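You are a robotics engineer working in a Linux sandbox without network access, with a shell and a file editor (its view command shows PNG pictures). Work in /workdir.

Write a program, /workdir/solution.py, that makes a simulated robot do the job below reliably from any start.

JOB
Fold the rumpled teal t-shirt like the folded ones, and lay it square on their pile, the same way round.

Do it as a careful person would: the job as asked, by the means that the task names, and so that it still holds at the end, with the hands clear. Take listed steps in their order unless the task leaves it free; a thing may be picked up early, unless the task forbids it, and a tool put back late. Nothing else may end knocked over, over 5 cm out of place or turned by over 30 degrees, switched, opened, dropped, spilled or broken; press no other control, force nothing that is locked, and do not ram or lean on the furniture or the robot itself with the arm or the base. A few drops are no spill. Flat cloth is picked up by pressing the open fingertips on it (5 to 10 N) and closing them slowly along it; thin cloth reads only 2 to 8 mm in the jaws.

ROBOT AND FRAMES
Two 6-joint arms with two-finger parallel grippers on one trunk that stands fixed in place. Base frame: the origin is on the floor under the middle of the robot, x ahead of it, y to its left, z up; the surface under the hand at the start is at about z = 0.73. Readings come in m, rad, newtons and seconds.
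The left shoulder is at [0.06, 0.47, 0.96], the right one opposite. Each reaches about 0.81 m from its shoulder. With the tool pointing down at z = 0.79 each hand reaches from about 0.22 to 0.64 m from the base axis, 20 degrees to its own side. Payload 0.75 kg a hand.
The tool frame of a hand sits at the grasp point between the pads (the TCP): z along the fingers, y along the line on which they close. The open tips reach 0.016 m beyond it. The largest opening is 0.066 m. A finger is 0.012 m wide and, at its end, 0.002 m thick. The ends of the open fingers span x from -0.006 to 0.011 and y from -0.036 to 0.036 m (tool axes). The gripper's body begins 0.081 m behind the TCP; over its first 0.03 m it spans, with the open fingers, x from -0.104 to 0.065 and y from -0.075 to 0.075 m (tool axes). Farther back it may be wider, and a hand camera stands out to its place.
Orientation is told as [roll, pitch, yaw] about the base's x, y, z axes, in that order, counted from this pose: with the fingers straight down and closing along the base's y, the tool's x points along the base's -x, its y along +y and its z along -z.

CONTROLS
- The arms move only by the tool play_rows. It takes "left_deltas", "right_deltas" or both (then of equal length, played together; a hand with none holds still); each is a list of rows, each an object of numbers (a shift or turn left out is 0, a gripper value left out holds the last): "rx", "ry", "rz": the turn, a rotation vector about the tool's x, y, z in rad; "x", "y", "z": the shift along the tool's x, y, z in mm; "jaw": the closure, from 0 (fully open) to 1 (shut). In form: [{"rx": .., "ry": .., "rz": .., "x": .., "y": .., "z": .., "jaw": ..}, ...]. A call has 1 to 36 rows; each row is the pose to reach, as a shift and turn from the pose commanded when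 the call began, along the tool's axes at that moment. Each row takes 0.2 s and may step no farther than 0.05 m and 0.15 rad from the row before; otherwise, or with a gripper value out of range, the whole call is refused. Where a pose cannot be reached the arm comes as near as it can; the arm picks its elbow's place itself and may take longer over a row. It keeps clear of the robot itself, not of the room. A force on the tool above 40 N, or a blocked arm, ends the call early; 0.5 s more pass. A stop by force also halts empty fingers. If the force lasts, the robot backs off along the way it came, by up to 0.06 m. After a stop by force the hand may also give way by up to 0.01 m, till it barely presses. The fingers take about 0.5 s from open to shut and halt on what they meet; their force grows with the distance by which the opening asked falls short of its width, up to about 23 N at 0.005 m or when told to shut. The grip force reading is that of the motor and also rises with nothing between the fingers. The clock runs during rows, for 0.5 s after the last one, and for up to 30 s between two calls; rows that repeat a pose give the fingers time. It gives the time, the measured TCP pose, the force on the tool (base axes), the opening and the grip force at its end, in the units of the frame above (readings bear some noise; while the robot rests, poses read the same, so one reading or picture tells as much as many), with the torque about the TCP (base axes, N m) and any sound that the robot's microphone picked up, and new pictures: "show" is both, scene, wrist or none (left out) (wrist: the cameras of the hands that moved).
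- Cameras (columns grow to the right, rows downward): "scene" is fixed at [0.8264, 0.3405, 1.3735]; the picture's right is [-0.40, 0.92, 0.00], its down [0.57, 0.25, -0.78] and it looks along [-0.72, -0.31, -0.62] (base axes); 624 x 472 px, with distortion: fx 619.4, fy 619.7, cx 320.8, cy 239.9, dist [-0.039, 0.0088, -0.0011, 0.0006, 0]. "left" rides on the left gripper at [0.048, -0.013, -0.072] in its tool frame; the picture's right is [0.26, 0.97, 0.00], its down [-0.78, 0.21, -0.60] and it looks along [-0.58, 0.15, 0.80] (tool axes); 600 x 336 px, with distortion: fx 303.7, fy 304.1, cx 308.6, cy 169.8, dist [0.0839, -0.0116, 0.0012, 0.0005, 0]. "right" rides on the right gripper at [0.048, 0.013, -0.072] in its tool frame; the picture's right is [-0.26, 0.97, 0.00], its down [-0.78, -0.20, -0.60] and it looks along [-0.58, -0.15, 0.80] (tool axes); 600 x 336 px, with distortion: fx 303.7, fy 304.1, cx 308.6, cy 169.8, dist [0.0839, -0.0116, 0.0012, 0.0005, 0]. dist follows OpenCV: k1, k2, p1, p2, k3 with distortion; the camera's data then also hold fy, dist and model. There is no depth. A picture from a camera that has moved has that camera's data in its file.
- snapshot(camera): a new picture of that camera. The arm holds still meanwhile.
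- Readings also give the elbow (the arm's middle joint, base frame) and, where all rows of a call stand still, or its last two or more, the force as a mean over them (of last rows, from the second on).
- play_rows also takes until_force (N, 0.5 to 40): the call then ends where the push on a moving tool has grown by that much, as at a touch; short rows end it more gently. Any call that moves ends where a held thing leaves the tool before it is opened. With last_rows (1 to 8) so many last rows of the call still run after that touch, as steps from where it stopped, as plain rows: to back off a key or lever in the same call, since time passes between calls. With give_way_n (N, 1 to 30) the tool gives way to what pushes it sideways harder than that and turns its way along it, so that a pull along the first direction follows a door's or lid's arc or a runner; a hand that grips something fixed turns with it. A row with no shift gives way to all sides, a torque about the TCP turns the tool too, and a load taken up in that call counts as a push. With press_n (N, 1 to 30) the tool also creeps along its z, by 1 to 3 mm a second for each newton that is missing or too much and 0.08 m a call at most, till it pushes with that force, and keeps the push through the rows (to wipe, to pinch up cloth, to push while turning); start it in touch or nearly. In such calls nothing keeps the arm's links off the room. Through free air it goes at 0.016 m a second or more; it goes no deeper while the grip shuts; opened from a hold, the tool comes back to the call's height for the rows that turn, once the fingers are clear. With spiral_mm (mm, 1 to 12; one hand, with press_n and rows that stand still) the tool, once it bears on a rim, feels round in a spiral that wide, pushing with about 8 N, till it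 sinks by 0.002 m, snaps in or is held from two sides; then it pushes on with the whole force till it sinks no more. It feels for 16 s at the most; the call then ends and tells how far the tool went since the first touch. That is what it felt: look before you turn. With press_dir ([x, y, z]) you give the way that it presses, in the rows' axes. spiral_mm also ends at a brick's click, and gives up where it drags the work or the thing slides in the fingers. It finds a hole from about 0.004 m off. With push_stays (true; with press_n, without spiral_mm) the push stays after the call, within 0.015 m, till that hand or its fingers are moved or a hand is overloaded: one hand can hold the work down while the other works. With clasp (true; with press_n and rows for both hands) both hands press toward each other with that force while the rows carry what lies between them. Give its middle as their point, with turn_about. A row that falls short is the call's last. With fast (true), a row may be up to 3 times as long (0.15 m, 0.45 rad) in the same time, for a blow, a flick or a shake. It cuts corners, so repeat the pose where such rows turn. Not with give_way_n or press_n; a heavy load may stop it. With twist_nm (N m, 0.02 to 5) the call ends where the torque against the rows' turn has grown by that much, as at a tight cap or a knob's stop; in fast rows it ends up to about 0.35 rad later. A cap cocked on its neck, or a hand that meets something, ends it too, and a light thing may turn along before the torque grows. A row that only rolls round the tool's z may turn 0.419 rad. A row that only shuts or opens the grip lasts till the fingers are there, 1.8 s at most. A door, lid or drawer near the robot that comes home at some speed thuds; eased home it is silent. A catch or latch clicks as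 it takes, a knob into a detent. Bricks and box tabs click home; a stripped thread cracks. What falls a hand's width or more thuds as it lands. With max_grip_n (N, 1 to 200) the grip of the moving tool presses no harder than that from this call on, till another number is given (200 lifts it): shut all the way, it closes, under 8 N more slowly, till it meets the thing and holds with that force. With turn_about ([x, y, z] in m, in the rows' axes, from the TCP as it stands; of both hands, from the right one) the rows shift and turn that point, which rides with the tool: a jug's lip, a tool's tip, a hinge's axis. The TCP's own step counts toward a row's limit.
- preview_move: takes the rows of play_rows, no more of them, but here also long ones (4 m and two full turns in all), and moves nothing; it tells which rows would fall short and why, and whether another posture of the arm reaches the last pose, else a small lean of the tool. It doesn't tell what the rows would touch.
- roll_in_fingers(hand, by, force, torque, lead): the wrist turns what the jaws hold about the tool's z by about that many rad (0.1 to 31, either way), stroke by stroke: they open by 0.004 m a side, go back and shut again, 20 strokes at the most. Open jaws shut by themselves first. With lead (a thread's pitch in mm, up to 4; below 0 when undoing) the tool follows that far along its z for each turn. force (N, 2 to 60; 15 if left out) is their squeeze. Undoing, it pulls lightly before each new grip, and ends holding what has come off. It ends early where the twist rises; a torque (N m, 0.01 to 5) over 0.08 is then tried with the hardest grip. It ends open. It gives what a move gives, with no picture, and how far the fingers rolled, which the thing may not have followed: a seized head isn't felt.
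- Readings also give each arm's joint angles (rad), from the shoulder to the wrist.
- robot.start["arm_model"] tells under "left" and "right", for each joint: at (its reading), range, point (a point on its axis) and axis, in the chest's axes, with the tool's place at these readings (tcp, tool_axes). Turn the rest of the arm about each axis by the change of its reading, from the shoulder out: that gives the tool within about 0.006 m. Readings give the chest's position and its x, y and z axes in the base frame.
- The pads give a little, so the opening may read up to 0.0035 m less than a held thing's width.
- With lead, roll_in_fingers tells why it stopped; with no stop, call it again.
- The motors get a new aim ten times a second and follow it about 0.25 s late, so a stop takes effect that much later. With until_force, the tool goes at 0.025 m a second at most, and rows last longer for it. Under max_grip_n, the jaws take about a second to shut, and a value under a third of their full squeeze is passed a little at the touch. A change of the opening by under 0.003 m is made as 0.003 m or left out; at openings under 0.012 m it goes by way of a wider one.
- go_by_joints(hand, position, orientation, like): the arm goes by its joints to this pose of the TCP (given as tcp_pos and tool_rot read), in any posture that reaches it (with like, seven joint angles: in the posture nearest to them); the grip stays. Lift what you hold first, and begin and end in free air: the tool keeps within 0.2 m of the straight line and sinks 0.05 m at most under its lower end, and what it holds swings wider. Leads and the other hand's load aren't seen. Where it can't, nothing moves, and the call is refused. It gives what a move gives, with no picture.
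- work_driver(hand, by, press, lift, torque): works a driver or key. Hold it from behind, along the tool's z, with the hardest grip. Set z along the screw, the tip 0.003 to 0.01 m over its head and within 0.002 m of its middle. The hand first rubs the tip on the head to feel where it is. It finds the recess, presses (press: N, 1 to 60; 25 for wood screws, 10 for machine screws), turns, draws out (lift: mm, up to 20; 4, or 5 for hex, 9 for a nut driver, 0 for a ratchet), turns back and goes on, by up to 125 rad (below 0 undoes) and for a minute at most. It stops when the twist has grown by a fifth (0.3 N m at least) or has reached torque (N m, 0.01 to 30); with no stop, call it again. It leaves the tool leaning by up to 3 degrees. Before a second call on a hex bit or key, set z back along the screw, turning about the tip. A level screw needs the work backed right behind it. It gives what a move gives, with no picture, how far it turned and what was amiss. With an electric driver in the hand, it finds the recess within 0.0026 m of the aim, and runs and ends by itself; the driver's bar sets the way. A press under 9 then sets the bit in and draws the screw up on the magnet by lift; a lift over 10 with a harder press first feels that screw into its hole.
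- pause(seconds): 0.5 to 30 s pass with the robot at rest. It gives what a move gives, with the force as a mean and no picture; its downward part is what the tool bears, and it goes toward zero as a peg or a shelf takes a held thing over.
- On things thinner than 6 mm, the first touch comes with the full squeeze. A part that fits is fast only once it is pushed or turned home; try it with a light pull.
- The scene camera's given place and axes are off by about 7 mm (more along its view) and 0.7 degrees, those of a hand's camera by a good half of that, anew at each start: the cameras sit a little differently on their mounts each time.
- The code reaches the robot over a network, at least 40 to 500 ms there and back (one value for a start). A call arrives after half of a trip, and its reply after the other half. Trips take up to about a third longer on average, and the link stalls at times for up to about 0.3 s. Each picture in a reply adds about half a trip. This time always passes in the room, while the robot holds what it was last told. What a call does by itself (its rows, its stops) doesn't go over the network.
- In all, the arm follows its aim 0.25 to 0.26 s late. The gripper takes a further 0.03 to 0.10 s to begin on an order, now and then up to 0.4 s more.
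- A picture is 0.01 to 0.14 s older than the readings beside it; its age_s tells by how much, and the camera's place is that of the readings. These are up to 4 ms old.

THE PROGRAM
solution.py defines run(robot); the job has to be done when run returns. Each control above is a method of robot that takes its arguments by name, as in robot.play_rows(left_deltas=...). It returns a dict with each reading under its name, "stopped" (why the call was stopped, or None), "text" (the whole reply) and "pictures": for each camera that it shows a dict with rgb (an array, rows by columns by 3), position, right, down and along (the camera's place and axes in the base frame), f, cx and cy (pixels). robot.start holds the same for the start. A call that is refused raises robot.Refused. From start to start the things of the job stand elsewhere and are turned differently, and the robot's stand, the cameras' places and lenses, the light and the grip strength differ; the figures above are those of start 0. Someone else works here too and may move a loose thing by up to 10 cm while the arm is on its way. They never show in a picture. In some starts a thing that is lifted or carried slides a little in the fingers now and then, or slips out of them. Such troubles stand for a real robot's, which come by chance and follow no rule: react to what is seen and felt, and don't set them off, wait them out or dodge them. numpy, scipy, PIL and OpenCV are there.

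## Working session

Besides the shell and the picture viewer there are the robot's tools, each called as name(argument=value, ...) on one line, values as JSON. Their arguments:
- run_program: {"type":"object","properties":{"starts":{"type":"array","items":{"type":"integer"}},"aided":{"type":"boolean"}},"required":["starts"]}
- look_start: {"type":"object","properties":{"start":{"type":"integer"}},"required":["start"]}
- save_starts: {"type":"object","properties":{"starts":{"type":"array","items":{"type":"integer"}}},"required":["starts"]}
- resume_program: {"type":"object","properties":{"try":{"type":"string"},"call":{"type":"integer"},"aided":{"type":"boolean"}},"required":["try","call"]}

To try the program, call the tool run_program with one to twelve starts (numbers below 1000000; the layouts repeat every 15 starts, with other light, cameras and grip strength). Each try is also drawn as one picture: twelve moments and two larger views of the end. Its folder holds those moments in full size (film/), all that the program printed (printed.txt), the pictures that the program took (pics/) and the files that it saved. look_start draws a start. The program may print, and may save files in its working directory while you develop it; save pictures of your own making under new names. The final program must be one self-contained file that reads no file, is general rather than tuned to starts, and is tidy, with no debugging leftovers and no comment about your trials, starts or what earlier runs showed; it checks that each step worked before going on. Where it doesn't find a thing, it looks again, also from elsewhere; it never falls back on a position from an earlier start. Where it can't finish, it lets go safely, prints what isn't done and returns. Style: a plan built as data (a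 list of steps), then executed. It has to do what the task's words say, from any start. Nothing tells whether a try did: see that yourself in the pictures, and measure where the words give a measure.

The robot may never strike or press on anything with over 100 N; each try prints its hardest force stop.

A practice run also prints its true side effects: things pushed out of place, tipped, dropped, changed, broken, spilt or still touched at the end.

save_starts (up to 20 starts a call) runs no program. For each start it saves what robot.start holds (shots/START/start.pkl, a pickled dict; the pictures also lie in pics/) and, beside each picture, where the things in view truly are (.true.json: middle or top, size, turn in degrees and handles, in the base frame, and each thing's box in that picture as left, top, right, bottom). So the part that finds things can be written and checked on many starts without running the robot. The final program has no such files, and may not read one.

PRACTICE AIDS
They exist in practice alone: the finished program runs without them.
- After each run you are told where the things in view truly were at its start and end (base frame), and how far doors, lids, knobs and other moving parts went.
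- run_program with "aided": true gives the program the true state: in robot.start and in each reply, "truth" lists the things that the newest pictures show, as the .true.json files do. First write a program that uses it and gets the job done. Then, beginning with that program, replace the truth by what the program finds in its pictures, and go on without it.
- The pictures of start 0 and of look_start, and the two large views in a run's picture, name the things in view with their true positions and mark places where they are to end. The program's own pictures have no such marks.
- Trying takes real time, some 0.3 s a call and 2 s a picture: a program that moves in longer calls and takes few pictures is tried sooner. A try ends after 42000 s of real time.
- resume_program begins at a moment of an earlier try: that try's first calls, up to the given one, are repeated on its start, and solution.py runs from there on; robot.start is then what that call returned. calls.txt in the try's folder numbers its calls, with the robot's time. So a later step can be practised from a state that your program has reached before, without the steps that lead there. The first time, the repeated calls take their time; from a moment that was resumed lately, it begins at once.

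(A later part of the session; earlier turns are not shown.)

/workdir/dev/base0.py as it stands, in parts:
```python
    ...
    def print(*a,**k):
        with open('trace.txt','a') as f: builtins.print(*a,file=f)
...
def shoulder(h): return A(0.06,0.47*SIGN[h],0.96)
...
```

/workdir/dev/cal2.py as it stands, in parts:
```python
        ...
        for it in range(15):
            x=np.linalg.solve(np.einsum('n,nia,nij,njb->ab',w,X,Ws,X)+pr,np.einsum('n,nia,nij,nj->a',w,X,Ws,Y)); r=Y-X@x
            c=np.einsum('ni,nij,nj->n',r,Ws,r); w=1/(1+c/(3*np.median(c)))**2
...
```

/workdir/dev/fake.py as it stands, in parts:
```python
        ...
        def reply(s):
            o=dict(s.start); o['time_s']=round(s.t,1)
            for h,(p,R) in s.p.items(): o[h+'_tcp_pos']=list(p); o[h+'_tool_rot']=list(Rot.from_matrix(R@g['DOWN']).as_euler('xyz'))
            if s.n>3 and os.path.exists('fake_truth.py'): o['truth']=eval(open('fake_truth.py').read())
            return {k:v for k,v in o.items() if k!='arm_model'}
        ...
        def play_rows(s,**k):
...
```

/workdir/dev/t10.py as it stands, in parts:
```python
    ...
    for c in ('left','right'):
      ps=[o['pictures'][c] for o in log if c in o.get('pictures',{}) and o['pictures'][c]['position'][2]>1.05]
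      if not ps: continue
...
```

View /workdir/viz/a.png

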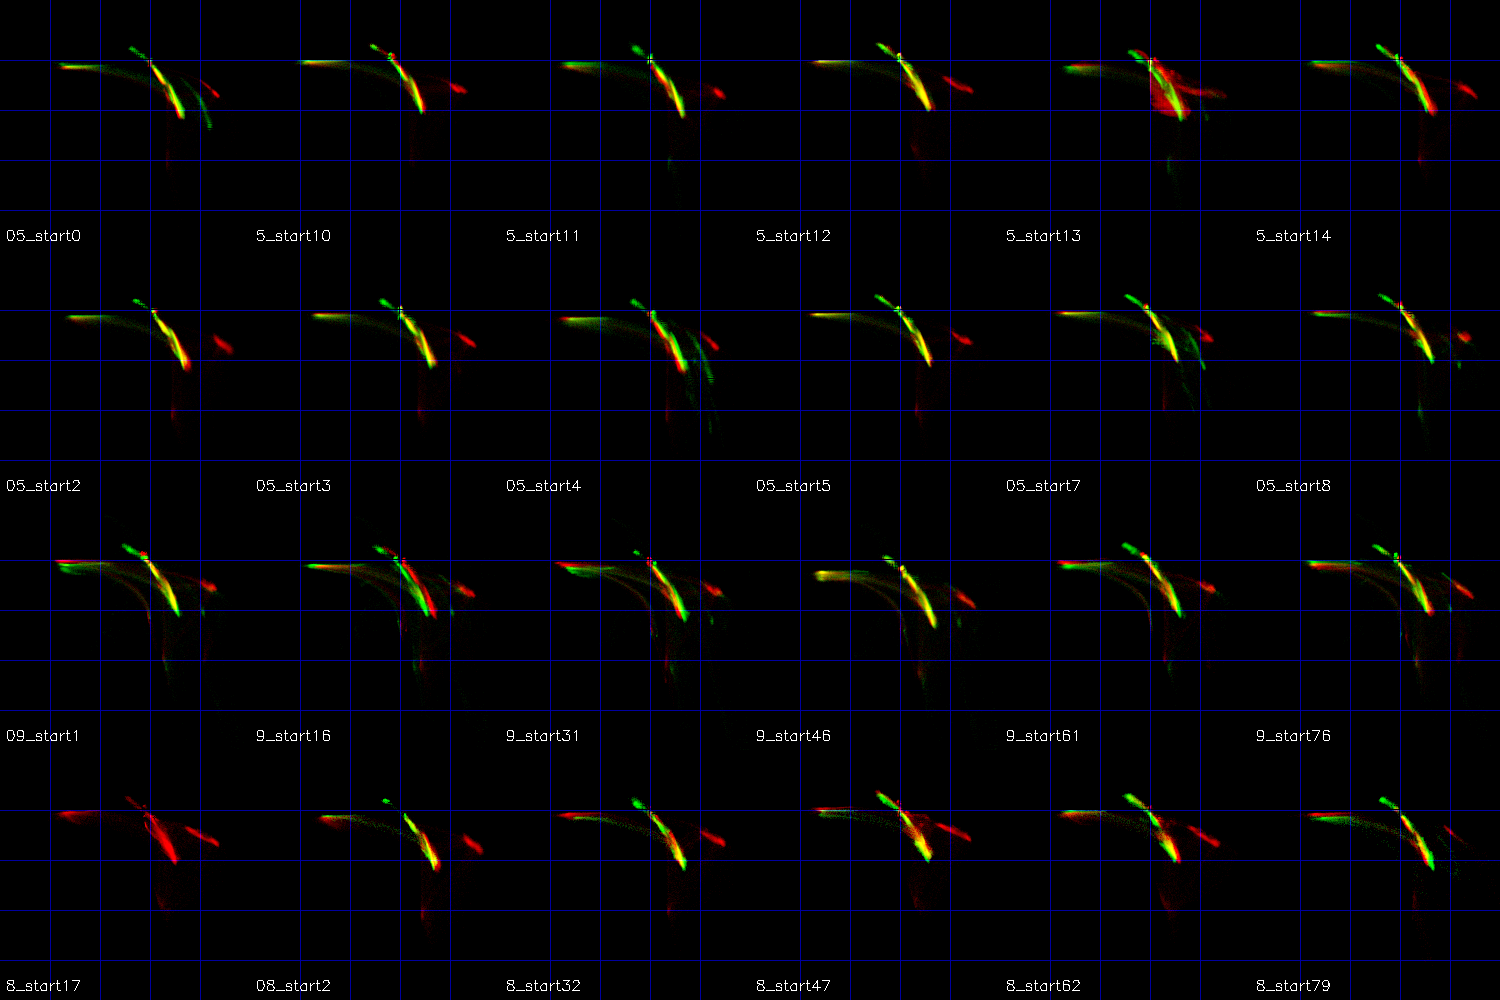

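```bash
mkdir -p /workdir/src; cd /workdir/src; cat > p1_arm.py <<'E'
"""Fold the teal t-shirt like the ones on the pile and lay it square on top of them.

The arms are first calibrated against the grain of the table. The shirt is then shaken out, laid
flat by its hem, both sides are folded under, and it is halved while it is carried to the pile.
Points on the table are complex numbers x + iy in the base frame; a direction is one of length 1.
"""
from collections import namedtuple

import cv2
import numpy as np
from scipy.optimize import least_squares
from scipy.spatial.transform import Rotation

TABLE_Z = 0.73
UP = np.array([0.0, 0.0, 1.0])


class Setback(Exception):
    """A step did not work out; the plan says where to go on from."""


# ---------------------------------------------------------------- geometry

def at(point, z):
    point = np.asarray(point)
    return np.stack(np.broadcast_arrays(point.real, point.imag, z), -1).astype(float)


def flat(position):
    return position[..., 0] + 1j * position[..., 1]


def unit(vector):
    return vector / np.abs(vector)


def turn(vector):
    return Rotation.from_rotvec(vector).as_matrix()


def turn_between(first, second):
    """The rotation vector, in the axes of `first`, that leads to `second`."""
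    return Rotation.from_matrix(first.T @ second).as_rotvec()


def excess(value):
    return np.maximum(value, 0.0) ** 2


FINGERS_DOWN = np.diag([-1.0, 1.0, -1.0])


def tool_axes(yaw, pitch=0.0, roll=0.0):
    """The hand's camera faces `yaw`; the fingers lean ahead by `pitch` and to the left by `roll`."""
    angles = np.stack(np.broadcast_arrays(yaw, -np.asarray(pitch), roll), -1)
    matrices = Rotation.from_euler("ZYX", angles.reshape(-1, 3)).as_matrix()
    return matrices.reshape(angles.shape[:-1] + (3, 3)) @ FINGERS_DOWN


# ---------------------------------------------------------------- arms

ELBOW = np.array([0.0596, 0.0, 0.3])
UPPER_ARM, ELBOW_OFFSET = np.linalg.norm(ELBOW), np.arctan2(ELBOW[0], ELBOW[2])
FOREARM, HAND, FINGERTIP, JAW_SPAN = 0.3, 0.2, 0.016, 0.066
WRIST_REACH = 0.58
STAND_FRONT, STAND_TOP = 0.17, 0.84
GRIPPER_BODY = np.array([(x, s * y, -0.081) for x, y in ((0.065, 0.03), (0.03, 0.075), (-0.03, 0.075), (-0.104, 0.03))
                         for s in (1, -1)] + [(-0.11, 0.0, -0.12), (0.0, 0.0, -HAND)])
# Expected size of an arm's errors: joint offsets, shift and tilt of its base, shift and turn of its camera.
ERROR_SIZES = np.array([0.01, 0.01, 0.012, 0.04, 0.04, 0.07] + [0.004, 0.004, 0.012, 0.004, 0.004]
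                       + [0.004] * 3 + [0.007] * 3)
ARM_ERRORS = 11

Pose = namedtuple("Pose", "position axes")


class Arm:
    """Kinematics of one arm, and the difference between where it reads and where it truly is."""

    def __init__(self, name, side):
        self.name, self.side = name, side
        self.shoulder = np.array([0.06, 0.47 * side, 0.96])
        self.errors = np.zeros(len(ERROR_SIZES))
        self.opening = JAW_SPAN
        self.read = self.angles = self.width = self.command = self.goal = None

    def take_reading(self, reply):
        axes = Rotation.from_euler("xyz", reply[f"{self.name}_tool_rot"]).as_matrix() @ FINGERS_DOWN
        self.read = Pose(np.array(reply[f"{self.name}_tcp_pos"]), axes)
        self.angles = np.delete(reply[f"{self.name}_joint angles"], 2)
        self.angles[[0, 3, 5]] *= -self.side
        self.width = reply[f"{self.name}_gripper_width"]

    def stay(self):
        """Take the place where the hand has come to rest as the one commanded."""
        self.command, self.goal = self.read, self.pose()

    def links(self, angles):
        """A point on each joint's axis, that axis, and the pose of the tool."""
        position, axes, points, hinges = self.shoulder, np.eye(3), [], []
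        for angle, hinge, link in zip(angles, np.eye(3)[[2, 1, 1, 2, 1, 2]],
                                      (0 * UP, ELBOW, FOREARM * UP, 0 * UP, 0 * UP, HAND * UP)):
            points.append(position)
            hinges.append(axes @ hinge)
            axes = axes @ turn(angle * hinge)
            position = position + axes @ link
        return np.array(points), np.array(hinges), Pose(position, axes)

    def solve(self, position, axes):
        """Joint angles for any number of poses, and the distance of the wrist from the shoulder."""
        wrist = position - HAND * axes[..., 2] - self.shoulder
        distance = np.linalg.norm(wrist, axis=-1)
        swing = np.angle(flat(wrist))
        bend = np.arccos(np.clip((distance ** 2 - UPPER_ARM ** 2 - FOREARM ** 2) / (2 * UPPER_ARM * FOREARM), -1, 1))
        lean = np.arctan2(np.abs(flat(wrist)), wrist[..., 2]) - np.angle(UPPER_ARM + FOREARM * np.exp(1j * bend))
        out = np.exp(1j * swing)
        forearm = np.stack([at(out * np.cos(lean + bend), -np.sin(lean + bend)), at(1j * out, 0.0),
                            at(out * np.sin(lean + bend), np.cos(lean + bend))], -2)
        hand = forearm @ axes
        return np.stack([swing, lean - ELBOW_OFFSET, bend + ELBOW_OFFSET,
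                         np.arctan2(hand[..., 1, 2], hand[..., 0, 2]), np.arccos(np.clip(hand[..., 2, 2], -1, 1)),
                         np.arctan2(hand[..., 2, 1], -hand[..., 2, 0])], -1), distance

    def strain(self, position, axes, floor=TABLE_Z):
        """Grows from 0 as a pose nears the arm's limits or the gripper nears the floor or the stand."""
        angles, distance = self.solve(position, axes)
        body = position[..., None, :] + GRIPPER_BODY @ np.swapaxes(axes, -1, -2)
        off_stand = np.maximum(body[..., 0] - STAND_FRONT, body[..., 2] - STAND_TOP).min(-1)
        return (excess((distance - WRIST_REACH) / 0.015) + excess((angles[..., 1] - 1.12) / 0.07)
                + excess((angles[..., 2] - 2.9) / 0.12) + excess((np.abs(angles[..., 3]) - 2.0) / 0.4)
                + excess((angles[..., 4] - 2.0) / 0.12) + excess((0.45 - angles[..., 4]) / 0.2)
                + excess((np.abs(angles[..., 5]) - 2.8) / 0.15)
                + excess((floor + 0.035 - body[..., 2].min(-1)) / 0.015) + excess((0.025 - off_stand) / 0.015))

    def error_slope(self, angles, point):
        """How each of the errors shifts and turns something that rides on the hand at this point."""
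        points, hinges, tool = self.links(angles)
        eye, zero = np.eye(3), np.zeros((3, 3))
        tilt = np.cross(eye[:2], point - at(0.4, TABLE_Z)).T
        return np.block([[np.cross(hinges, point - points).T, eye, tilt, tool.axes, zero],
                         [hinges.T, zero, eye[:, :2], zero, tool.axes]])

    def corrected(self, pose, angles, sign):
        twist = sign * self.error_slope(angles, pose.position)[:, :ARM_ERRORS] @ self.errors[:ARM_ERRORS]
        return Pose(pose.position + twist[:3], turn(twist[3:]) @ pose.axes)

    def pose(self):
        """Where the tool truly is."""
        return self.corrected(self.read, self.angles, 1)

    def aim(self, pose):
        """The pose to command so that the tool truly comes to this one."""
        return self.corrected(pose, self.solve(*pose)[0], -1)


# ---------------------------------------------------------------- motion

ROW_SHIFT, ROW_TURN, ROWS_PER_CALL = 0.045, 0.135, 36
CLEAR_HEIGHT = 0.88

# Where the hands go next ({arm: Pose}), how wide they open on the way, and in how many rows at least.
Way = namedtuple("Way", "poses opening rows", defaults=(None, 1))


def rows_needed(first, second):
    return max(np.linalg.norm(second.position - first.position) / ROW_SHIFT,
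               np.linalg.norm(turn_between(first.axes, second.axes)) / ROW_TURN)


def straight(arm, start, end, share):
    return Pose(start.position + share * (end.position - start.position),
                start.axes @ turn(share * turn_between(start.axes, end.axes)))


def by_joints(arm, start, end, share):
    """Between two poses in free air; the hand does not dip on the way."""
    first, last = arm.solve(*start)[0], arm.solve(*end)[0]
    position, axes = arm.links(first + share * (last - first))[2]
    lowest = min(start.position[2] + share * (end.position[2] - start.position[2]), 1.0)
    return Pose(position + max(lowest - position[2], 0.0) * UP, axes)


class Body:
    """Moves both arms through true poses and keeps their readings."""

    def __init__(self, robot):
        self.robot = robot
        self.arms = self.left, self.right = Arm("left", 1), Arm("right", -1)
        self.reply = robot.start
        for arm in self.arms:
            arm.take_reading(robot.start)
            arm.stay()

    def move(self, *ways, between=straight, show=None, **options):
        """Go through the ways; returns why the robot stopped early, or None."""
        arms = [arm for arm in self.arms if any(arm in way.poses for way in ways)]
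        paths = {arm: [(arm.goal, arm.opening)] for arm in arms}
        for way in ways:
            ends = {arm: (paths[arm][-1][0], way.poses.get(arm) or paths[arm][-1][0]) for arm in arms}
            samples = [[between(arm, *ends[arm], k / 8) for k in range(9)] for arm in arms]
            count = max(way.rows, int(np.ceil(8 * max(rows_needed(*pair) for poses in samples
                                                      for pair in zip(poses, poses[1:])))))
            for arm in arms:
                before = paths[arm][-1][1]
                after = way.opening if way.opening is not None and arm in way.poses else before
                paths[arm] += [(between(arm, *ends[arm], k / count), before + (after - before) * k / count)
                               for k in range(1, count + 1)]
        return self.play({arm: path[1:] for arm, path in paths.items()}, show, **options)

    def play(self, paths, show=None, **options):
        length = len(next(iter(paths.values())))
        for first in range(0, length, ROWS_PER_CALL):
            call = dict(options)
            if show and first + ROWS_PER_CALL >= length:
                call["show"] = show
            for arm, path in paths.items():
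                call[f"{arm.name}_deltas"] = self.rows(arm, path[first:first + ROWS_PER_CALL], options.get("fast"))
            self.reply = self.robot.play_rows(**call)
            for arm in self.arms:
                arm.take_reading(self.reply)
            for arm in paths:
                if self.reply["stopped"] or any(key.startswith(f"{arm.name} hand out") for key in self.reply):
                    arm.stay()
            if self.reply["stopped"]:
                return self.reply["stopped"]
        return None

    @staticmethod
    def rows(arm, path, fast):
        origin, rows = arm.command, []
        longest = 3.25 if fast else 1.08
        for arm.goal, arm.opening in path:
            aim = arm.aim(arm.goal)
            arm.command = straight(arm, arm.command, aim, longest / max(rows_needed(arm.command, aim), longest))
            numbers = [*1000 * origin.axes.T @ (arm.command.position - origin.position),
                       *turn_between(origin.axes, arm.command.axes), np.clip(1 - arm.opening / JAW_SPAN, 0, 1)]
            rows.append(dict(zip(("x", "y", "z", "rx", "ry", "rz", "jaw"), map(float, numbers))))
        return rows

    def views(self):
        """The hand cameras' pictures of the last reply."""
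        pictures = self.reply.get("pictures") or {}
        return [View(arm, pictures[arm.name]) for arm in self.arms if arm.name in pictures]
E
cat > p2_view.py <<'E'


# ---------------------------------------------------------------- pictures

def blur(image, sigma):
    return cv2.GaussianBlur(np.asarray(image, np.float32), (0, 0), sigma)


def morph(mask, operation, radius):
    disc = cv2.getStructuringElement(cv2.MORPH_ELLIPSE, (2 * radius + 1,) * 2)
    return cv2.morphologyEx(mask.astype(np.uint8), operation, disc) > 0


def outline_of(mask):
    """The pixels round the largest patch of a mask, or None."""
    contours = cv2.findContours(mask.astype(np.uint8), cv2.RETR_EXTERNAL, cv2.CHAIN_APPROX_NONE)[0]
    return max(contours, key=cv2.contourArea) if contours else None


def filled(contour, shape):
    mask = np.zeros(shape, np.uint8)
    return mask > 0 if contour is None else cv2.drawContours(mask, [contour], 0, 1, -1) > 0


class Grid:
    """A regular grid over a horizontal plane: rows run along x, columns along y."""

    def __init__(self, low, high, cell):
        self.low, self.cell = low, cell
        self.points = np.arange(low.real, high.real, cell)[:, None] + 1j * np.arange(low.imag, high.imag, cell)
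        self.shape = self.points.shape

    def place_of(self, contour):
        return self.low + self.cell * (contour[:, 0, 1] + 1j * contour[:, 0, 0])

    def sample(self, image, points):
        """The image's values at these points, interpolated."""
        index = (np.asarray(points) - self.low) / self.cell
        row, column = np.clip(index.real, 0, self.shape[0] - 1.001), np.clip(index.imag, 0, self.shape[1] - 1.001)
        i, j, u, v = row.astype(int), column.astype(int), row % 1, column % 1
        return ((1 - u) * ((1 - v) * image[i, j] + v * image[i, j + 1])
                + u * ((1 - v) * image[i + 1, j] + v * image[i + 1, j + 1]))

    def depth(self, mask):
        """How far each cell lies inside the mask; negative outside."""
        inner, outer = (cv2.distanceTransform(part.astype(np.uint8), cv2.DIST_L2, 5) for part in (mask, ~mask))
        return self.cell * np.where(mask, inner - 0.5, 0.5 - outer)


class View:
    """A hand camera's picture, the kinds of surface in it, and the camera's true place."""

    def __init__(self, arm, picture):
        self.arm, self.rgb = arm, picture["rgb"]
        self.lens = np.array([[picture["f"], 0, picture["cx"]], [0, picture["fy"], picture["cy"]], [0, 0, 1]])
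        self.distortion = np.asarray(picture["dist"], float)
        self.read = Pose(np.asarray(picture["position"], float),
                         np.stack([picture["right"], picture["down"], picture["along"]], 1))
        self.slope = arm.error_slope(arm.angles, self.read.position)
        self.twist = self.slope @ arm.errors
        red, green, blue = np.moveaxis(blur(self.rgb, 0.8) + 4, -1, 0)
        redness, blueness = np.log(red / green), np.log(blue / green)
        self.shade = np.log(self.rgb.sum(-1, dtype=np.float32) + 10)
        self.teal = (redness < -0.22) & (blueness < 0.3 * -redness) & (green > 45)
        self.hidden = morph(morph(~self.teal & (red + green + blue < 200), cv2.MORPH_OPEN, 3), cv2.MORPH_DILATE, 4)
        self.wood = (blueness < -0.24) & (blueness > -0.8) & (np.abs(redness + 0.6 * blueness) < 0.13)
        self.yellow = (blueness < -0.35) & (redness > -0.2) & (redness < -0.2 * blueness)
        self.orange = (redness > 0.33) & (redness > -1.3 * blueness) & (blueness < -0.05)

    def camera(self):
        return Pose(self.read.position + self.twist[:3], turn(self.twist[3:]) @ self.read.axes)

    def pixels_of(self, positions):
        origin, axes = self.camera()
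        ray = (positions - origin) @ axes
        x, y = (ray[..., k] / np.maximum(ray[..., 2], 1e-3) for k in (0, 1))
        k1, k2, p1, p2, k3 = self.distortion
        r = np.minimum(x * x + y * y, 2.5)
        gain = 1 + r * (k1 + r * (k2 + r * k3))
        bent = np.stack([x * gain + 2 * p1 * x * y + p2 * (r + 2 * x * x),
                         y * gain + 2 * p2 * x * y + p1 * (r + 2 * y * y)], -1)
        return np.where((r < 2.5)[..., None], bent * self.lens.diagonal()[:2] + self.lens[:2, 2], -9).astype(np.float32)

    def chart(self, grid, z, *images):
        """Where the plane at this height is in sight, then each image as it lies on that plane."""
        pixels = self.pixels_of(at(grid.points, z))
        layers = [cv2.remap(np.asarray(image, np.float32), pixels, None, cv2.INTER_LINEAR)
                  for image in (~self.hidden, *images)]
        return [layers[0] > 0.99] + layers[1:]

    def footprint(self, points):
        """The length of table that one pixel covers at these points."""
        origin = self.camera().position
        height = origin[2] - TABLE_Z
        return (np.abs(points - flat(origin)) ** 2 + height ** 2) / (height * self.lens[0, 0])

    def drift(self, points):
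        """How these charted points of the table move as the camera shifts and turns."""
        ray = at(points, TABLE_Z) - self.camera().position
        moves = [axis + 0 * ray for axis in np.eye(3)] + [np.cross(axis, ray) for axis in np.eye(3)]
        return np.stack([move[:, :2] - ray[:, :2] * move[:, 2:] / ray[:, 2:] for move in moves], -1)

    def rays_to(self, points):
        origin, axes = self.camera()
        return (at(points, TABLE_Z) - origin) @ axes

    def points_of(self, rays):
        origin, axes = self.camera()
        rays = rays @ axes.T
        return flat(origin + rays * (TABLE_Z - origin[2]) / rays[:, 2:])


# ---------------------------------------------------------------- calibration

GRAIN_GRID = Grid(0.14 - 0.6j, 0.955 + 0.455j, 0.002)
PATCH = 24

# Patches of the table in one view: their numbers, the rays to them, and how sharply each is fixed.
Ties = namedtuple("Ties", "view patches rays weights")


def grain(view):
    """The table's fine texture, charted and of even contrast, and where it is known."""
    bare = morph(morph(view.wood, cv2.MORPH_CLOSE, 2), cv2.MORPH_ERODE, 5)
    seen, shade, bare = view.chart(GRAIN_GRID, TABLE_Z, view.shade, bare)
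    known = (seen & (bare > 0.99) & (view.footprint(GRAIN_GRID.points) < 0.005)).astype(np.float32)

    def mean(image, sigma):
        return blur(image * known, sigma) / (blur(known, sigma) + 1e-3)

    detail = mean(shade, 0.8) - mean(shade, 4)
    return np.clip(detail / np.sqrt(mean(detail ** 2, 8) + 1e-6), -2, 2) * known, known


def search_grain(view, pattern, covered):
    """Shift and turn a view on the table to where its grain best fits the pattern."""
    texture, known = grain(view)
    middle = np.argwhere(known).mean(0)
    spectra = [np.fft.rfft2(image) for image in (pattern, covered)]
    fits = []
    for degrees in np.arange(-10.5, 10.6, 1.5):
        warp = cv2.getRotationMatrix2D(tuple(middle[::-1]), degrees, 1)
        match, overlap = (np.roll(np.fft.irfft2(spectrum * np.fft.rfft2(cv2.warpAffine(image, warp, known.shape[::-1])).conj(),
                                                known.shape), (35, 35), (0, 1))[:71, :71]
                          for spectrum, image in zip(spectra, (texture, known)))
        score = match / np.sqrt(np.abs(overlap) + 1000)
        fits.append((score.max(), np.radians(degrees), np.unravel_index(score.argmax(), score.shape)))
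    _, angle, (rows, columns) = max(fits)
    pivot = GRAIN_GRID.low + GRAIN_GRID.cell * complex(*middle)
    shift = (flat(view.camera().position) - pivot) * (np.exp(1j * angle) - 1)
    view.twist = view.twist + np.r_[at(shift + GRAIN_GRID.cell * complex(rows - 35, columns - 35), 0.0), angle * UP]


def tie_grain(view, pattern, covered, scales):
    """Settle a view on the pattern, coarse to fine; None where the two do not agree."""
    for scale in scales:
        texture, known = grain(view)
        texture, wanted = blur(texture, scale), blur(pattern, scale)
        shared = morph(known * covered, cv2.MORPH_ERODE, 2)
        if shared.sum() < 2000:
            return None
        gradient = np.stack(np.gradient((texture + wanted) / 2, GRAIN_GRID.cell), -1)[shared]
        slope = np.einsum("ni,nia->na", gradient, view.drift(GRAIN_GRID.points[shared]))
        misfit = (texture - wanted)[shared]
        trust = 1 / (1 + 2 * misfit ** 2)
        damping = np.diag([3e5] * 3 + [3e4] * 3)
        view.twist = view.twist + 1.5 * np.linalg.solve(slope.T * trust @ slope + damping, slope.T * trust @ misfit)
    if np.corrcoef(texture[shared], wanted[shared])[0, 1] < 0.6:
        return None
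    cells = np.argwhere(shared) // PATCH
    patches, index = np.unique(cells[:, 0] * 100 + cells[:, 1], return_inverse=True)
    weights = np.zeros((len(patches), 2, 2))
    np.add.at(weights, index, gradient[:, :, None] * gradient[:, None, :] * trust[:, None, None] / 30)
    middles = GRAIN_GRID.low + GRAIN_GRID.cell * PATCH * (patches // 100 + 1j * (patches % 100) + 0.5 + 0.5j)
    return Ties(view, patches, view.rays_to(middles), weights)


def fit_errors(arms, ties):
    """Find the errors of the arms with which all views put each patch in the same place.

    Returns the views that agree with the result.
    """
    patches, size = np.unique(np.concatenate([tie.patches for tie in ties])), len(ERROR_SIZES)
    prior = np.diag(np.tile(ERROR_SIZES, len(arms)) ** -2.0)
    trust = np.ones(len(ties))
    for _ in range(20):
        errors = np.concatenate([arm.errors for arm in arms])
        terms, total = [], np.zeros((len(patches), 2, 2)) + np.eye(2)
        mean_place, mean_slope = np.zeros((len(patches), 2)), np.zeros((len(patches), 2, len(errors)))
        for tie, share in zip(ties, trust):
            view, index = tie.view, np.searchsorted(patches, tie.patches)
            view.twist = view.slope @ view.arm.errors
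            points = view.points_of(tie.rays)
            place, slope = at(points, 0.0)[:, :2], np.zeros((len(points), 2, len(errors)))
            first = size * arms.index(view.arm)
            slope[..., first:first + size] = view.drift(points) @ view.slope
            weights = share * (tie.weights + 1e4 * np.eye(2))
            total[index] += weights
            mean_place[index] += np.einsum("nij,nj->ni", weights, place)
            mean_slope[index] += weights @ slope
            terms.append((index, place, slope, weights))
        total -= np.eye(2)
        mean_place, mean_slope = np.linalg.solve(total, mean_place[..., None])[..., 0], np.linalg.solve(total, mean_slope)
        normal, pull, misfits = prior.copy(), prior @ errors, []
        for index, place, slope, weights in terms:
            miss, slope = place - mean_place[index], slope - mean_slope[index]
            normal += np.einsum("nia,nib->ab", slope, weights @ slope)
            pull += np.einsum("nia,nij,nj->a", slope, weights, miss)
            misfits.append(np.sqrt(np.mean(miss ** 2)))
        for arm, part in zip(arms, np.split(errors - np.linalg.solve(normal, pull), len(arms))):
            arm.errors = part
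        trust = 1 / (1 + (np.array(misfits) / max(1.5 * np.median(misfits), 0.001)) ** 2) ** 2
    return [tie.view for tie, misfit in zip(ties, misfits) if misfit < 0.004]


def calibrate(arms, views):
    """Set the arms' errors from overlapping views of the table; returns the views that bear them out."""
    areas = {view: grain(view)[1].sum() for view in views}
    views = sorted((view for view in views if areas[view] > 3000), key=areas.get, reverse=True)
    if len(views) < 4:
        return []
    total, count = grain(views[0])
    ties = {views[0]: None}
    for view in views[1:] * 2:
        if view not in ties:
            view.twist = view.slope @ view.arm.errors
            pattern = total / np.sqrt(np.maximum(count * (count + 1) / 2, 1))
            search_grain(view, pattern, (count > 0).astype(np.float32))
            if tie_grain(view, pattern, count > 0, (2, 1.5, 1.2, 1, 0.7, 0.7)):
                ties[view] = grain(view)
                total, count = total + ties[view][0], count + ties[view][1]
    agreeing = list(ties)
    for _ in range(3):
        charts = {view: grain(view) for view in agreeing}
        total, count = (sum(chart[k] for chart in charts.values()) for k in (0, 1))
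        found = []
        for view in views:
            texture, known = charts.get(view, (0, 0))
            found.append(tie_grain(view, (total - texture) / np.maximum(count - known, 1), count > known, (1.2, 0.8, 0.7)))
        found = [tie for tie in found if tie]
        if len(found) < 4:
            return []
        agreeing = fit_errors(arms, found)
        for view in views:
            view.twist = view.slope @ view.arm.errors
        if len(agreeing) < 4:
            return []
    return agreeing
E
cat > ../dev/c1.py <<'E'
import sys,pickle,time
exec(open('/workdir/src/p1_arm.py').read()+open('/workdir/src/p2_view.py').read())
np.set_printoptions(precision=1,suppress=True,linewidth=170)
def load(run,idx=None):
    log=pickle.load(open(f'/workdir/runs/{run}/log.pkl','rb')); arms=[Arm('left',1),Arm('right',-1)]; views=[]
    for i,o in enumerate(log):
        if idx is not None and i not in idx: continue
        for a in arms:
            if a.name in o.get('pictures',{}) and a.name+'_tcp_pos' in o:
                a.take_reading(o); v=View(a,o['pictures'][a.name]); v.i=i; v.tcp=a.read; v.angles=a.angles; views.append(v)
    return arms,views
U=np.array([57.3]*6+[1000]*3+[57.3]*2+[1000]*3+[57.3]*3)
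if __name__=='__main__':
  for run in sys.argv[1:]:
    res=[]
    for idx in (range(0,45,1),range(0,45,4),range(1,45,4),range(2,45,5)):
        arms,views=load(run,idx); t=time.time(); ok=calibrate(arms,views)
        print(run,len(ok),len(views),f'{time.time()-t:.0f}s'); [print('  ',a.errors*U) for a in arms]
        res.append([a.errors for a in arms])
    pickle.dump(res[0],open(f'/workdir/dev/err_{run.split("start")[1]}.pkl','wb'))
    for r in res[1:]:
        D=[]
        for a,e,e0 in zip(arms,r,res[0]):
            for p,yaw in ((0.3+0.15j*a.side,0),(0.55+0.1j*a.side,-1.2*a.side),(0.4,1.2*a.side)):
                q=a.solve(at(p,0.75),tool_axes(yaw))[0]; D.append(a.error_slope(q,at(p,0.75))[:3,:11]@(e-e0)[:11]*1000)
        D=np.array(D); D[:,:2]-=D[:,:2].mean(0); print('tcp diff',D.T.ravel())
E
cd ../dev; (python c1.py 010_start31 > /tmp/o1 2>&1 & python c1.py 010_start46 > /tmp/o2 2>&1; wait); cat /tmp/o1 /tmp/o2
```

```text
010_start31 86 86 73s
   [-0.2 -0.5  0.   1.3 -0.2  2.7 -2.1  0.1 -4.7  0.2  0.5  2.6 -0.1 -1.2  0.1  0.   0. ]
   [-0.4  0.4  0.3  1.6 -1.2 -2.3  2.1 -0.1  5.8  0.1 -0.5 -1.8 -0.4 -4.7 -0.1  0.1 -0. ]
010_start31 24 24 17s
   [-0.2 -0.4  0.   1.3 -0.3  2.8 -1.7  0.2 -3.   0.1  0.3  2.   0.3 -1.   0.1  0.   0. ]
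   [-0.4  0.2  0.4  1.6 -1.3 -2.2  1.7 -0.2  4.1 -0.  -0.2 -1.7 -0.2 -4.5 -0.1  0.1 -0. ]
010_start31 22 22 15s
   [-0.3 -0.3 -0.1  1.4 -0.2  2.6 -2.   0.5 -2.9  0.   0.4  2.3 -0.3 -1.4  0.2  0.   0. ]
   [-0.3  0.4  0.3  1.7 -1.2 -2.3  2.  -0.5  5.6  0.  -0.3 -1.5  0.  -3.9 -0.1  0.1 -0. ]
010_start31 14 16 11s
   [-0.2 -0.5  0.1  1.3 -0.2  2.7 -1.7 -0.3 -4.8  0.2  0.4  2.3  0.3 -1.2  0.1  0.   0. ]
   [-0.4 -0.   0.3  1.6 -1.  -2.3  1.7  0.3  2.2 -0.  -0.2 -1.4  0.  -3.7 -0.   0.  -0. ]
tcp diff [ 0.1  0.   0.2 -0.3  0.1 -0.1  0.1  0.1  0.2 -0.2 -0.1 -0.   0.1  0.3  0.   0.4  0.   0.2]
tcp diff [ 0.  -0.3 -0.2  0.2  0.2  0.   0.1  0.1  0.2 -0.3 -0.  -0.1 -0.4 -0.5 -0.4  0.7 -0.   0.2]
tcp diff [-0.4 -0.2 -0.3  0.2  0.3  0.3 -0.5 -0.7 -0.6  0.8  0.3  0.7 -0.6 -0.4 -0.6  0.2  0.7  0.7]
010_start46 86 86 72s
   [-0.4 -0.5  0.   1.3 -0.3  3.3 -2.   1.2 -3.9  0.1  0.5 -1.2  1.5 -5.   0.2 -0.2  0.1]
   [-0.5  0.4  0.3  1.6 -1.2 -2.3  2.  -1.2  4.6  0.1 -0.4  3.4 -2.2 -2.6  0.5 -0.4  0.1]
010_start46 24 24 20s
   [-0.2 -0.4 -0.   1.3 -0.2  3.5 -1.8  0.3 -3.7  0.   0.4 -1.6  1.3 -4.9  0.2 -0.2  0. ]
   [-0.5  0.3  0.   1.6 -0.9 -2.3  1.8 -0.3  3.6 -0.  -0.3  3.1 -2.3 -0.7  0.5 -0.4  0. ]
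010_start46 21 22 17s
   [-0.4 -0.2 -0.1  1.4 -0.2  3.2 -2.2  1.7 -2.1 -0.1  0.4 -1.5  1.5 -4.7  0.3 -0.2  0. ]
   [-0.4  0.3  0.3  1.7 -1.2 -2.3  2.2 -1.7  4.3 -0.  -0.3  3.5 -2.2 -2.5  0.5 -0.4  0. ]
010_start46 16 16 12s
   [-0.3 -0.2 -0.1  1.3 -0.2  3.2 -1.9  0.4 -3.5  0.1  0.3 -1.3  1.2 -5.4  0.3 -0.2  0. ]
   [-0.4  0.3 -0.1  1.6 -0.9 -2.3  1.9 -0.4  2.4 -0.  -0.3  3.1 -2.4 -2.   0.5 -0.4  0. ]
tcp diff [ 0.  -0.1  0.3  0.2 -0.3 -0.1 -0.8 -0.1 -0.4  1.  -0.1  0.4 -0.8 -0.5 -0.7  1.   1.5  1.4]
tcp diff [-0.2 -0.7 -0.6  0.5  0.5  0.4  0.   0.2  0.2 -0.2 -0.1 -0.1  0.1 -0.2  0.   0.3 -0.1  0. ]
tcp diff [ 0.1 -0.3 -0.   0.6 -0.2 -0.1 -1.4 -1.1 -1.1  1.7  0.8  1.1 -1.4 -1.3 -1.7 -0.1  0.1  0.3]
```

```bash
cd /workdir/dev; cat > c2.py <<'E'
exec(open('c1.py').read().split("\nif __name__")[0])
np.set_printoptions(precision=2)
arms,views=load('010_start31',[1]); rng=np.random.default_rng(0)
def table(corner,ang,heap):
    u,v=np.meshgrid(np.arange(0.04,0.56,0.06),np.arange(0.04,0.82,0.06)); u=u.ravel(); v=v.ravel()
    p=corner+(u-1j*v)*np.exp(1j*ang); k=~((u<0.36)&(v>0.58))&(abs(p-heap)>0.14)&(p.real<0.95)
    g=np.exp(1j*ang); a=np.array([g.real,g.imag]); b=np.array([-g.imag,g.real])
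    return p[k],np.outer(a,a)/0.0007**2+np.outer(b,b)/0.004**2
T=[table(0.22+0.17j,0,0.45-0.11j),table(0.17+0.42j,0,0.35+0.19j),table(0.13+0.13j,0.85,0.42+0.14j),table(0.13-0.02j,0.8,0.45)]
def pose(arm,c): 
    x,y,z,yaw,pitch,roll=c; s=arm.side; return Pose(np.array([x,s*y,z]),tool_axes(s*yaw,pitch,s*roll))
def info(c):
    out=[]
    for P,W in T:
        H=np.zeros((34+2*len(P),)*2)
        for k,(arm,v) in enumerate(zip(arms,views)):
            p=pose(arm,c); q=arm.solve(*p)[0]; M=v.tcp.axes.T
            w=View.__new__(View); w.__dict__.update(v.__dict__); w.twist=np.zeros(6)
            w.read=Pose(p.position+p.axes@M@(v.read.position-v.tcp.position),p.axes@M@v.read.axes)
            uv=w.pixels_of(at(P,0.73)).astype(int); ok=(uv[:,0]>5)&(uv[:,0]<595)&(uv[:,1]>5)&(uv[:,1]<330)&(w.footprint(P)<0.004)
            ok[ok]&=~v.hidden[uv[ok,1],uv[ok,0]]
            idx=np.flatnonzero(ok)
            if len(idx)<12: return None
            J=w.drift(P[idx])@arm.error_slope(q,w.read.position); s=slice(17*k,17*k+17)
            H[s,s]+=np.einsum('nia,ij,njb->ab',J,W,J)
            for j,Jn in zip(idx,J):
                t=slice(34+2*j,36+2*j); H[t,t]+=W; H[t,s]-=W@Jn; H[s,t]-=(W@Jn).T
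        out.append(H)
    return out
def feasible(c):
    a=arms[0]; p=pose(a,c); b=p.position+GRIPPER_BODY@p.axes.T
    return a.strain(*p)<0.05 and b[:,1].min()>0.04 and b[:,1].max()<0.42 and b[:,0].max()<0.66
Cs=[]
while len(Cs)<500:
    c=np.array([rng.uniform(0.25,0.6),rng.uniform(0.1,0.3),rng.choice([0.98,1.05,1.15,1.25]),rng.uniform(-3.1,3.1),rng.uniform(-0.9,0.3),rng.uniform(-0.6,0.6)]).round(2); c[3:]=c[3:].round(1)
    if feasible(c):
        I=info(c)
        if I: Cs.append((c,I))
Q=[]
for k,a in enumerate(arms):
    for p,yaw in ((0.28+0.1j*a.side,0),(0.55+0.1j*a.side,-1.4*a.side),(0.4+0.15j*a.side,1.2*a.side),(0.35+0.4j*a.side,-1.5*a.side)):
        J=np.zeros((3,34)); J[:,17*k:17*k+11]=a.error_slope(a.solve(at(p,0.75),tool_axes(yaw))[0],at(p,0.75))[:3,:11]; Q.append(J)
Q=np.array(Q); Q[:,:2]-=Q[:,:2].mean(0); Q[:,2]*=2; Q=Q.reshape(-1,34)
H0=[np.diag(np.r_[np.tile(ERROR_SIZES,2)**-2.,np.ones(2*len(P))]) for P,W in T]
def var(Hs): return np.mean([np.trace(Q@np.linalg.solve(H,np.eye(len(H))[:,:34])[:34]@Q.T) for H in Hs])/len(Q)
sel=[]
for step in range(10):
    sc=[var([a+b for a,b in zip(H0,I)]) if i not in sel else 1 for i,(c,I) in enumerate(Cs)]; i=int(np.argmin(sc)); sel.append(i); H0=[a+b for a,b in zip(H0,Cs[i][1])]
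    print(tuple(map(float,Cs[i][0])),arms[0].solve(*pose(arms[0],Cs[i][0]))[0],round(np.sqrt(sc[i])*1000,2),flush=True)
E
time python c2.py
```

```text
(0.57, 0.25, 0.98, -2.3, -0.1, 0.4) [-0.39  0.43  1.29 -0.05  1.01  1.95] 8.01
(0.37, 0.13, 1.25, -2.7, -0.9, 0.5) [-1.14  0.    1.23  0.8   1.3   1.84] 3.33
(0.54, 0.29, 0.98, -2.6, 0.1, 0.0) [-0.33  0.63  0.9  -0.08  1.68  2.27] 2.17
(0.38, 0.15, 1.25, 0.8, -0.5, -0.6) [-0.56  0.08  1.01 -0.53  1.49 -1.63] 1.49
(0.3, 0.27, 1.15, 1.8, -0.8, -0.5) [-0.7  -0.68  2.11  0.01  0.8  -2.72] 1.17
(0.53, 0.24, 1.05, 1.8, -0.8, 0.5) [-0.16  0.72  0.76 -0.91  1.83 -1.91] 1.04
(0.54, 0.13, 0.98, -2.7, -0.2, 0.3) [-0.62  0.6   1.    0.02  1.19  2.1 ] 0.95
(0.29, 0.22, 1.15, 2.4, -0.8, -0.6) [-1.31 -0.32  1.89  0.94  1.38  2.21] 0.89
(0.5, 0.2, 0.98, -1.0, -0.3, 0.5) [-0.76  0.67  0.94  0.56  1.68  0.34] 0.85
(0.41, 0.13, 0.98, -0.5, -0.4, -0.6) [-0.53  0.68  0.96 -0.63  1.82 -0.21] 0.82
real	0m10.332s
user	0m10.210s
sys	0m0.288s
```

```bash
cd /workdir/dev; cat > c3.py <<'E'
exec(open('c2.py').read().split("Cs=[]")[0])
P=Grid(0.18-0.32j,0.76+0.4j,0.02).points.ravel()
def qual(c):
    out=[]
    for k,(arm,v) in enumerate(zip(arms,views)):
        p=pose(arm,c); M=v.tcp.axes.T
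        w=View.__new__(View); w.__dict__.update(v.__dict__); w.twist=np.zeros(6)
        w.read=Pose(p.position+p.axes@M@(v.read.position-v.tcp.position),p.axes@M@v.read.axes)
        uv=w.pixels_of(at(P,0.73)).astype(int); ok=(uv[:,0]>15)&(uv[:,0]<585)&(uv[:,1]>15)&(uv[:,1]<320)
        ok[ok]&=~hid[k][uv[ok,1],uv[ok,0]]
        out.append(np.where(ok,w.footprint(P)*1000+2*abs(P-flat(w.read.position))/(w.read.position[2]-0.73),8))
    return np.array(out)
hid=[morph(v.hidden,cv2.MORPH_DILATE,10) for v in views]
Cs=[]
while len(Cs)<1500:
    c=np.array([rng.uniform(0.25,0.6),rng.uniform(0.08,0.3),rng.choice([1.05,1.1,1.15,1.2,1.25]),rng.uniform(-2.4,0.8),rng.uniform(-1.0,0.0),rng.uniform(-0.6,0.6)]).round(2); c[3:]=c[3:].round(1)
    if feasible(c) and abs(arms[0].solve(*pose(arms[0],c))[0][5])<1.4: Cs.append((c,qual(c)))
def cost(sel):
    q=np.sort(np.concatenate([Cs[i][1] for i in sel]),0); return (q[0]**2+0.5*q[1]**2).mean()
for n in (2,3):
  sel=list(range(n))
  for it in range(4*n):
    k=it%n; sel[k]=min(range(len(Cs)),key=lambda i:cost(sel[:k]+[i]+sel[k+1:]))
  q=np.sort(np.concatenate([Cs[i][1] for i in sel]),0); print(n,cost(sel),(q[0]<8).mean(),(q[1]<8).mean(),np.median(q[0]))
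  for i in sel: print(tuple(map(float,Cs[i][0])),arms[0].solve(*pose(arms[0],Cs[i][0]))[0])
E
time python c3.py
```

```text
2 21.911415846558686 0.9898148148148148 0.8361111111111111 2.9266553487000517
(0.29, 0.25, 1.25, 0.2, -0.4, -0.5) [-0.38 -0.07  1.12 -0.7   2.   -1.02]
(0.4, 0.3, 1.2, 0.4, -0.4, -0.4) [-0.19  0.17  0.98 -0.62  2.01 -0.93]
3 14.38506519851362 1.0 0.9296296296296296 2.544671576300965
(0.4, 0.3, 1.2, 0.4, -0.4, -0.4) [-0.19  0.17  0.98 -0.62  2.01 -0.93]
(0.48, 0.14, 1.15, 0.6, -0.6, -0.6) [-0.4   0.44  0.86 -0.77  1.54 -1.29]
(0.28, 0.29, 1.2, 0.7, -0.7, -0.3) [-0.2  -0.22  1.52 -0.79  1.92 -1.26]
real	0m3.813s
user	0m3.903s
sys	0m0.084s
```

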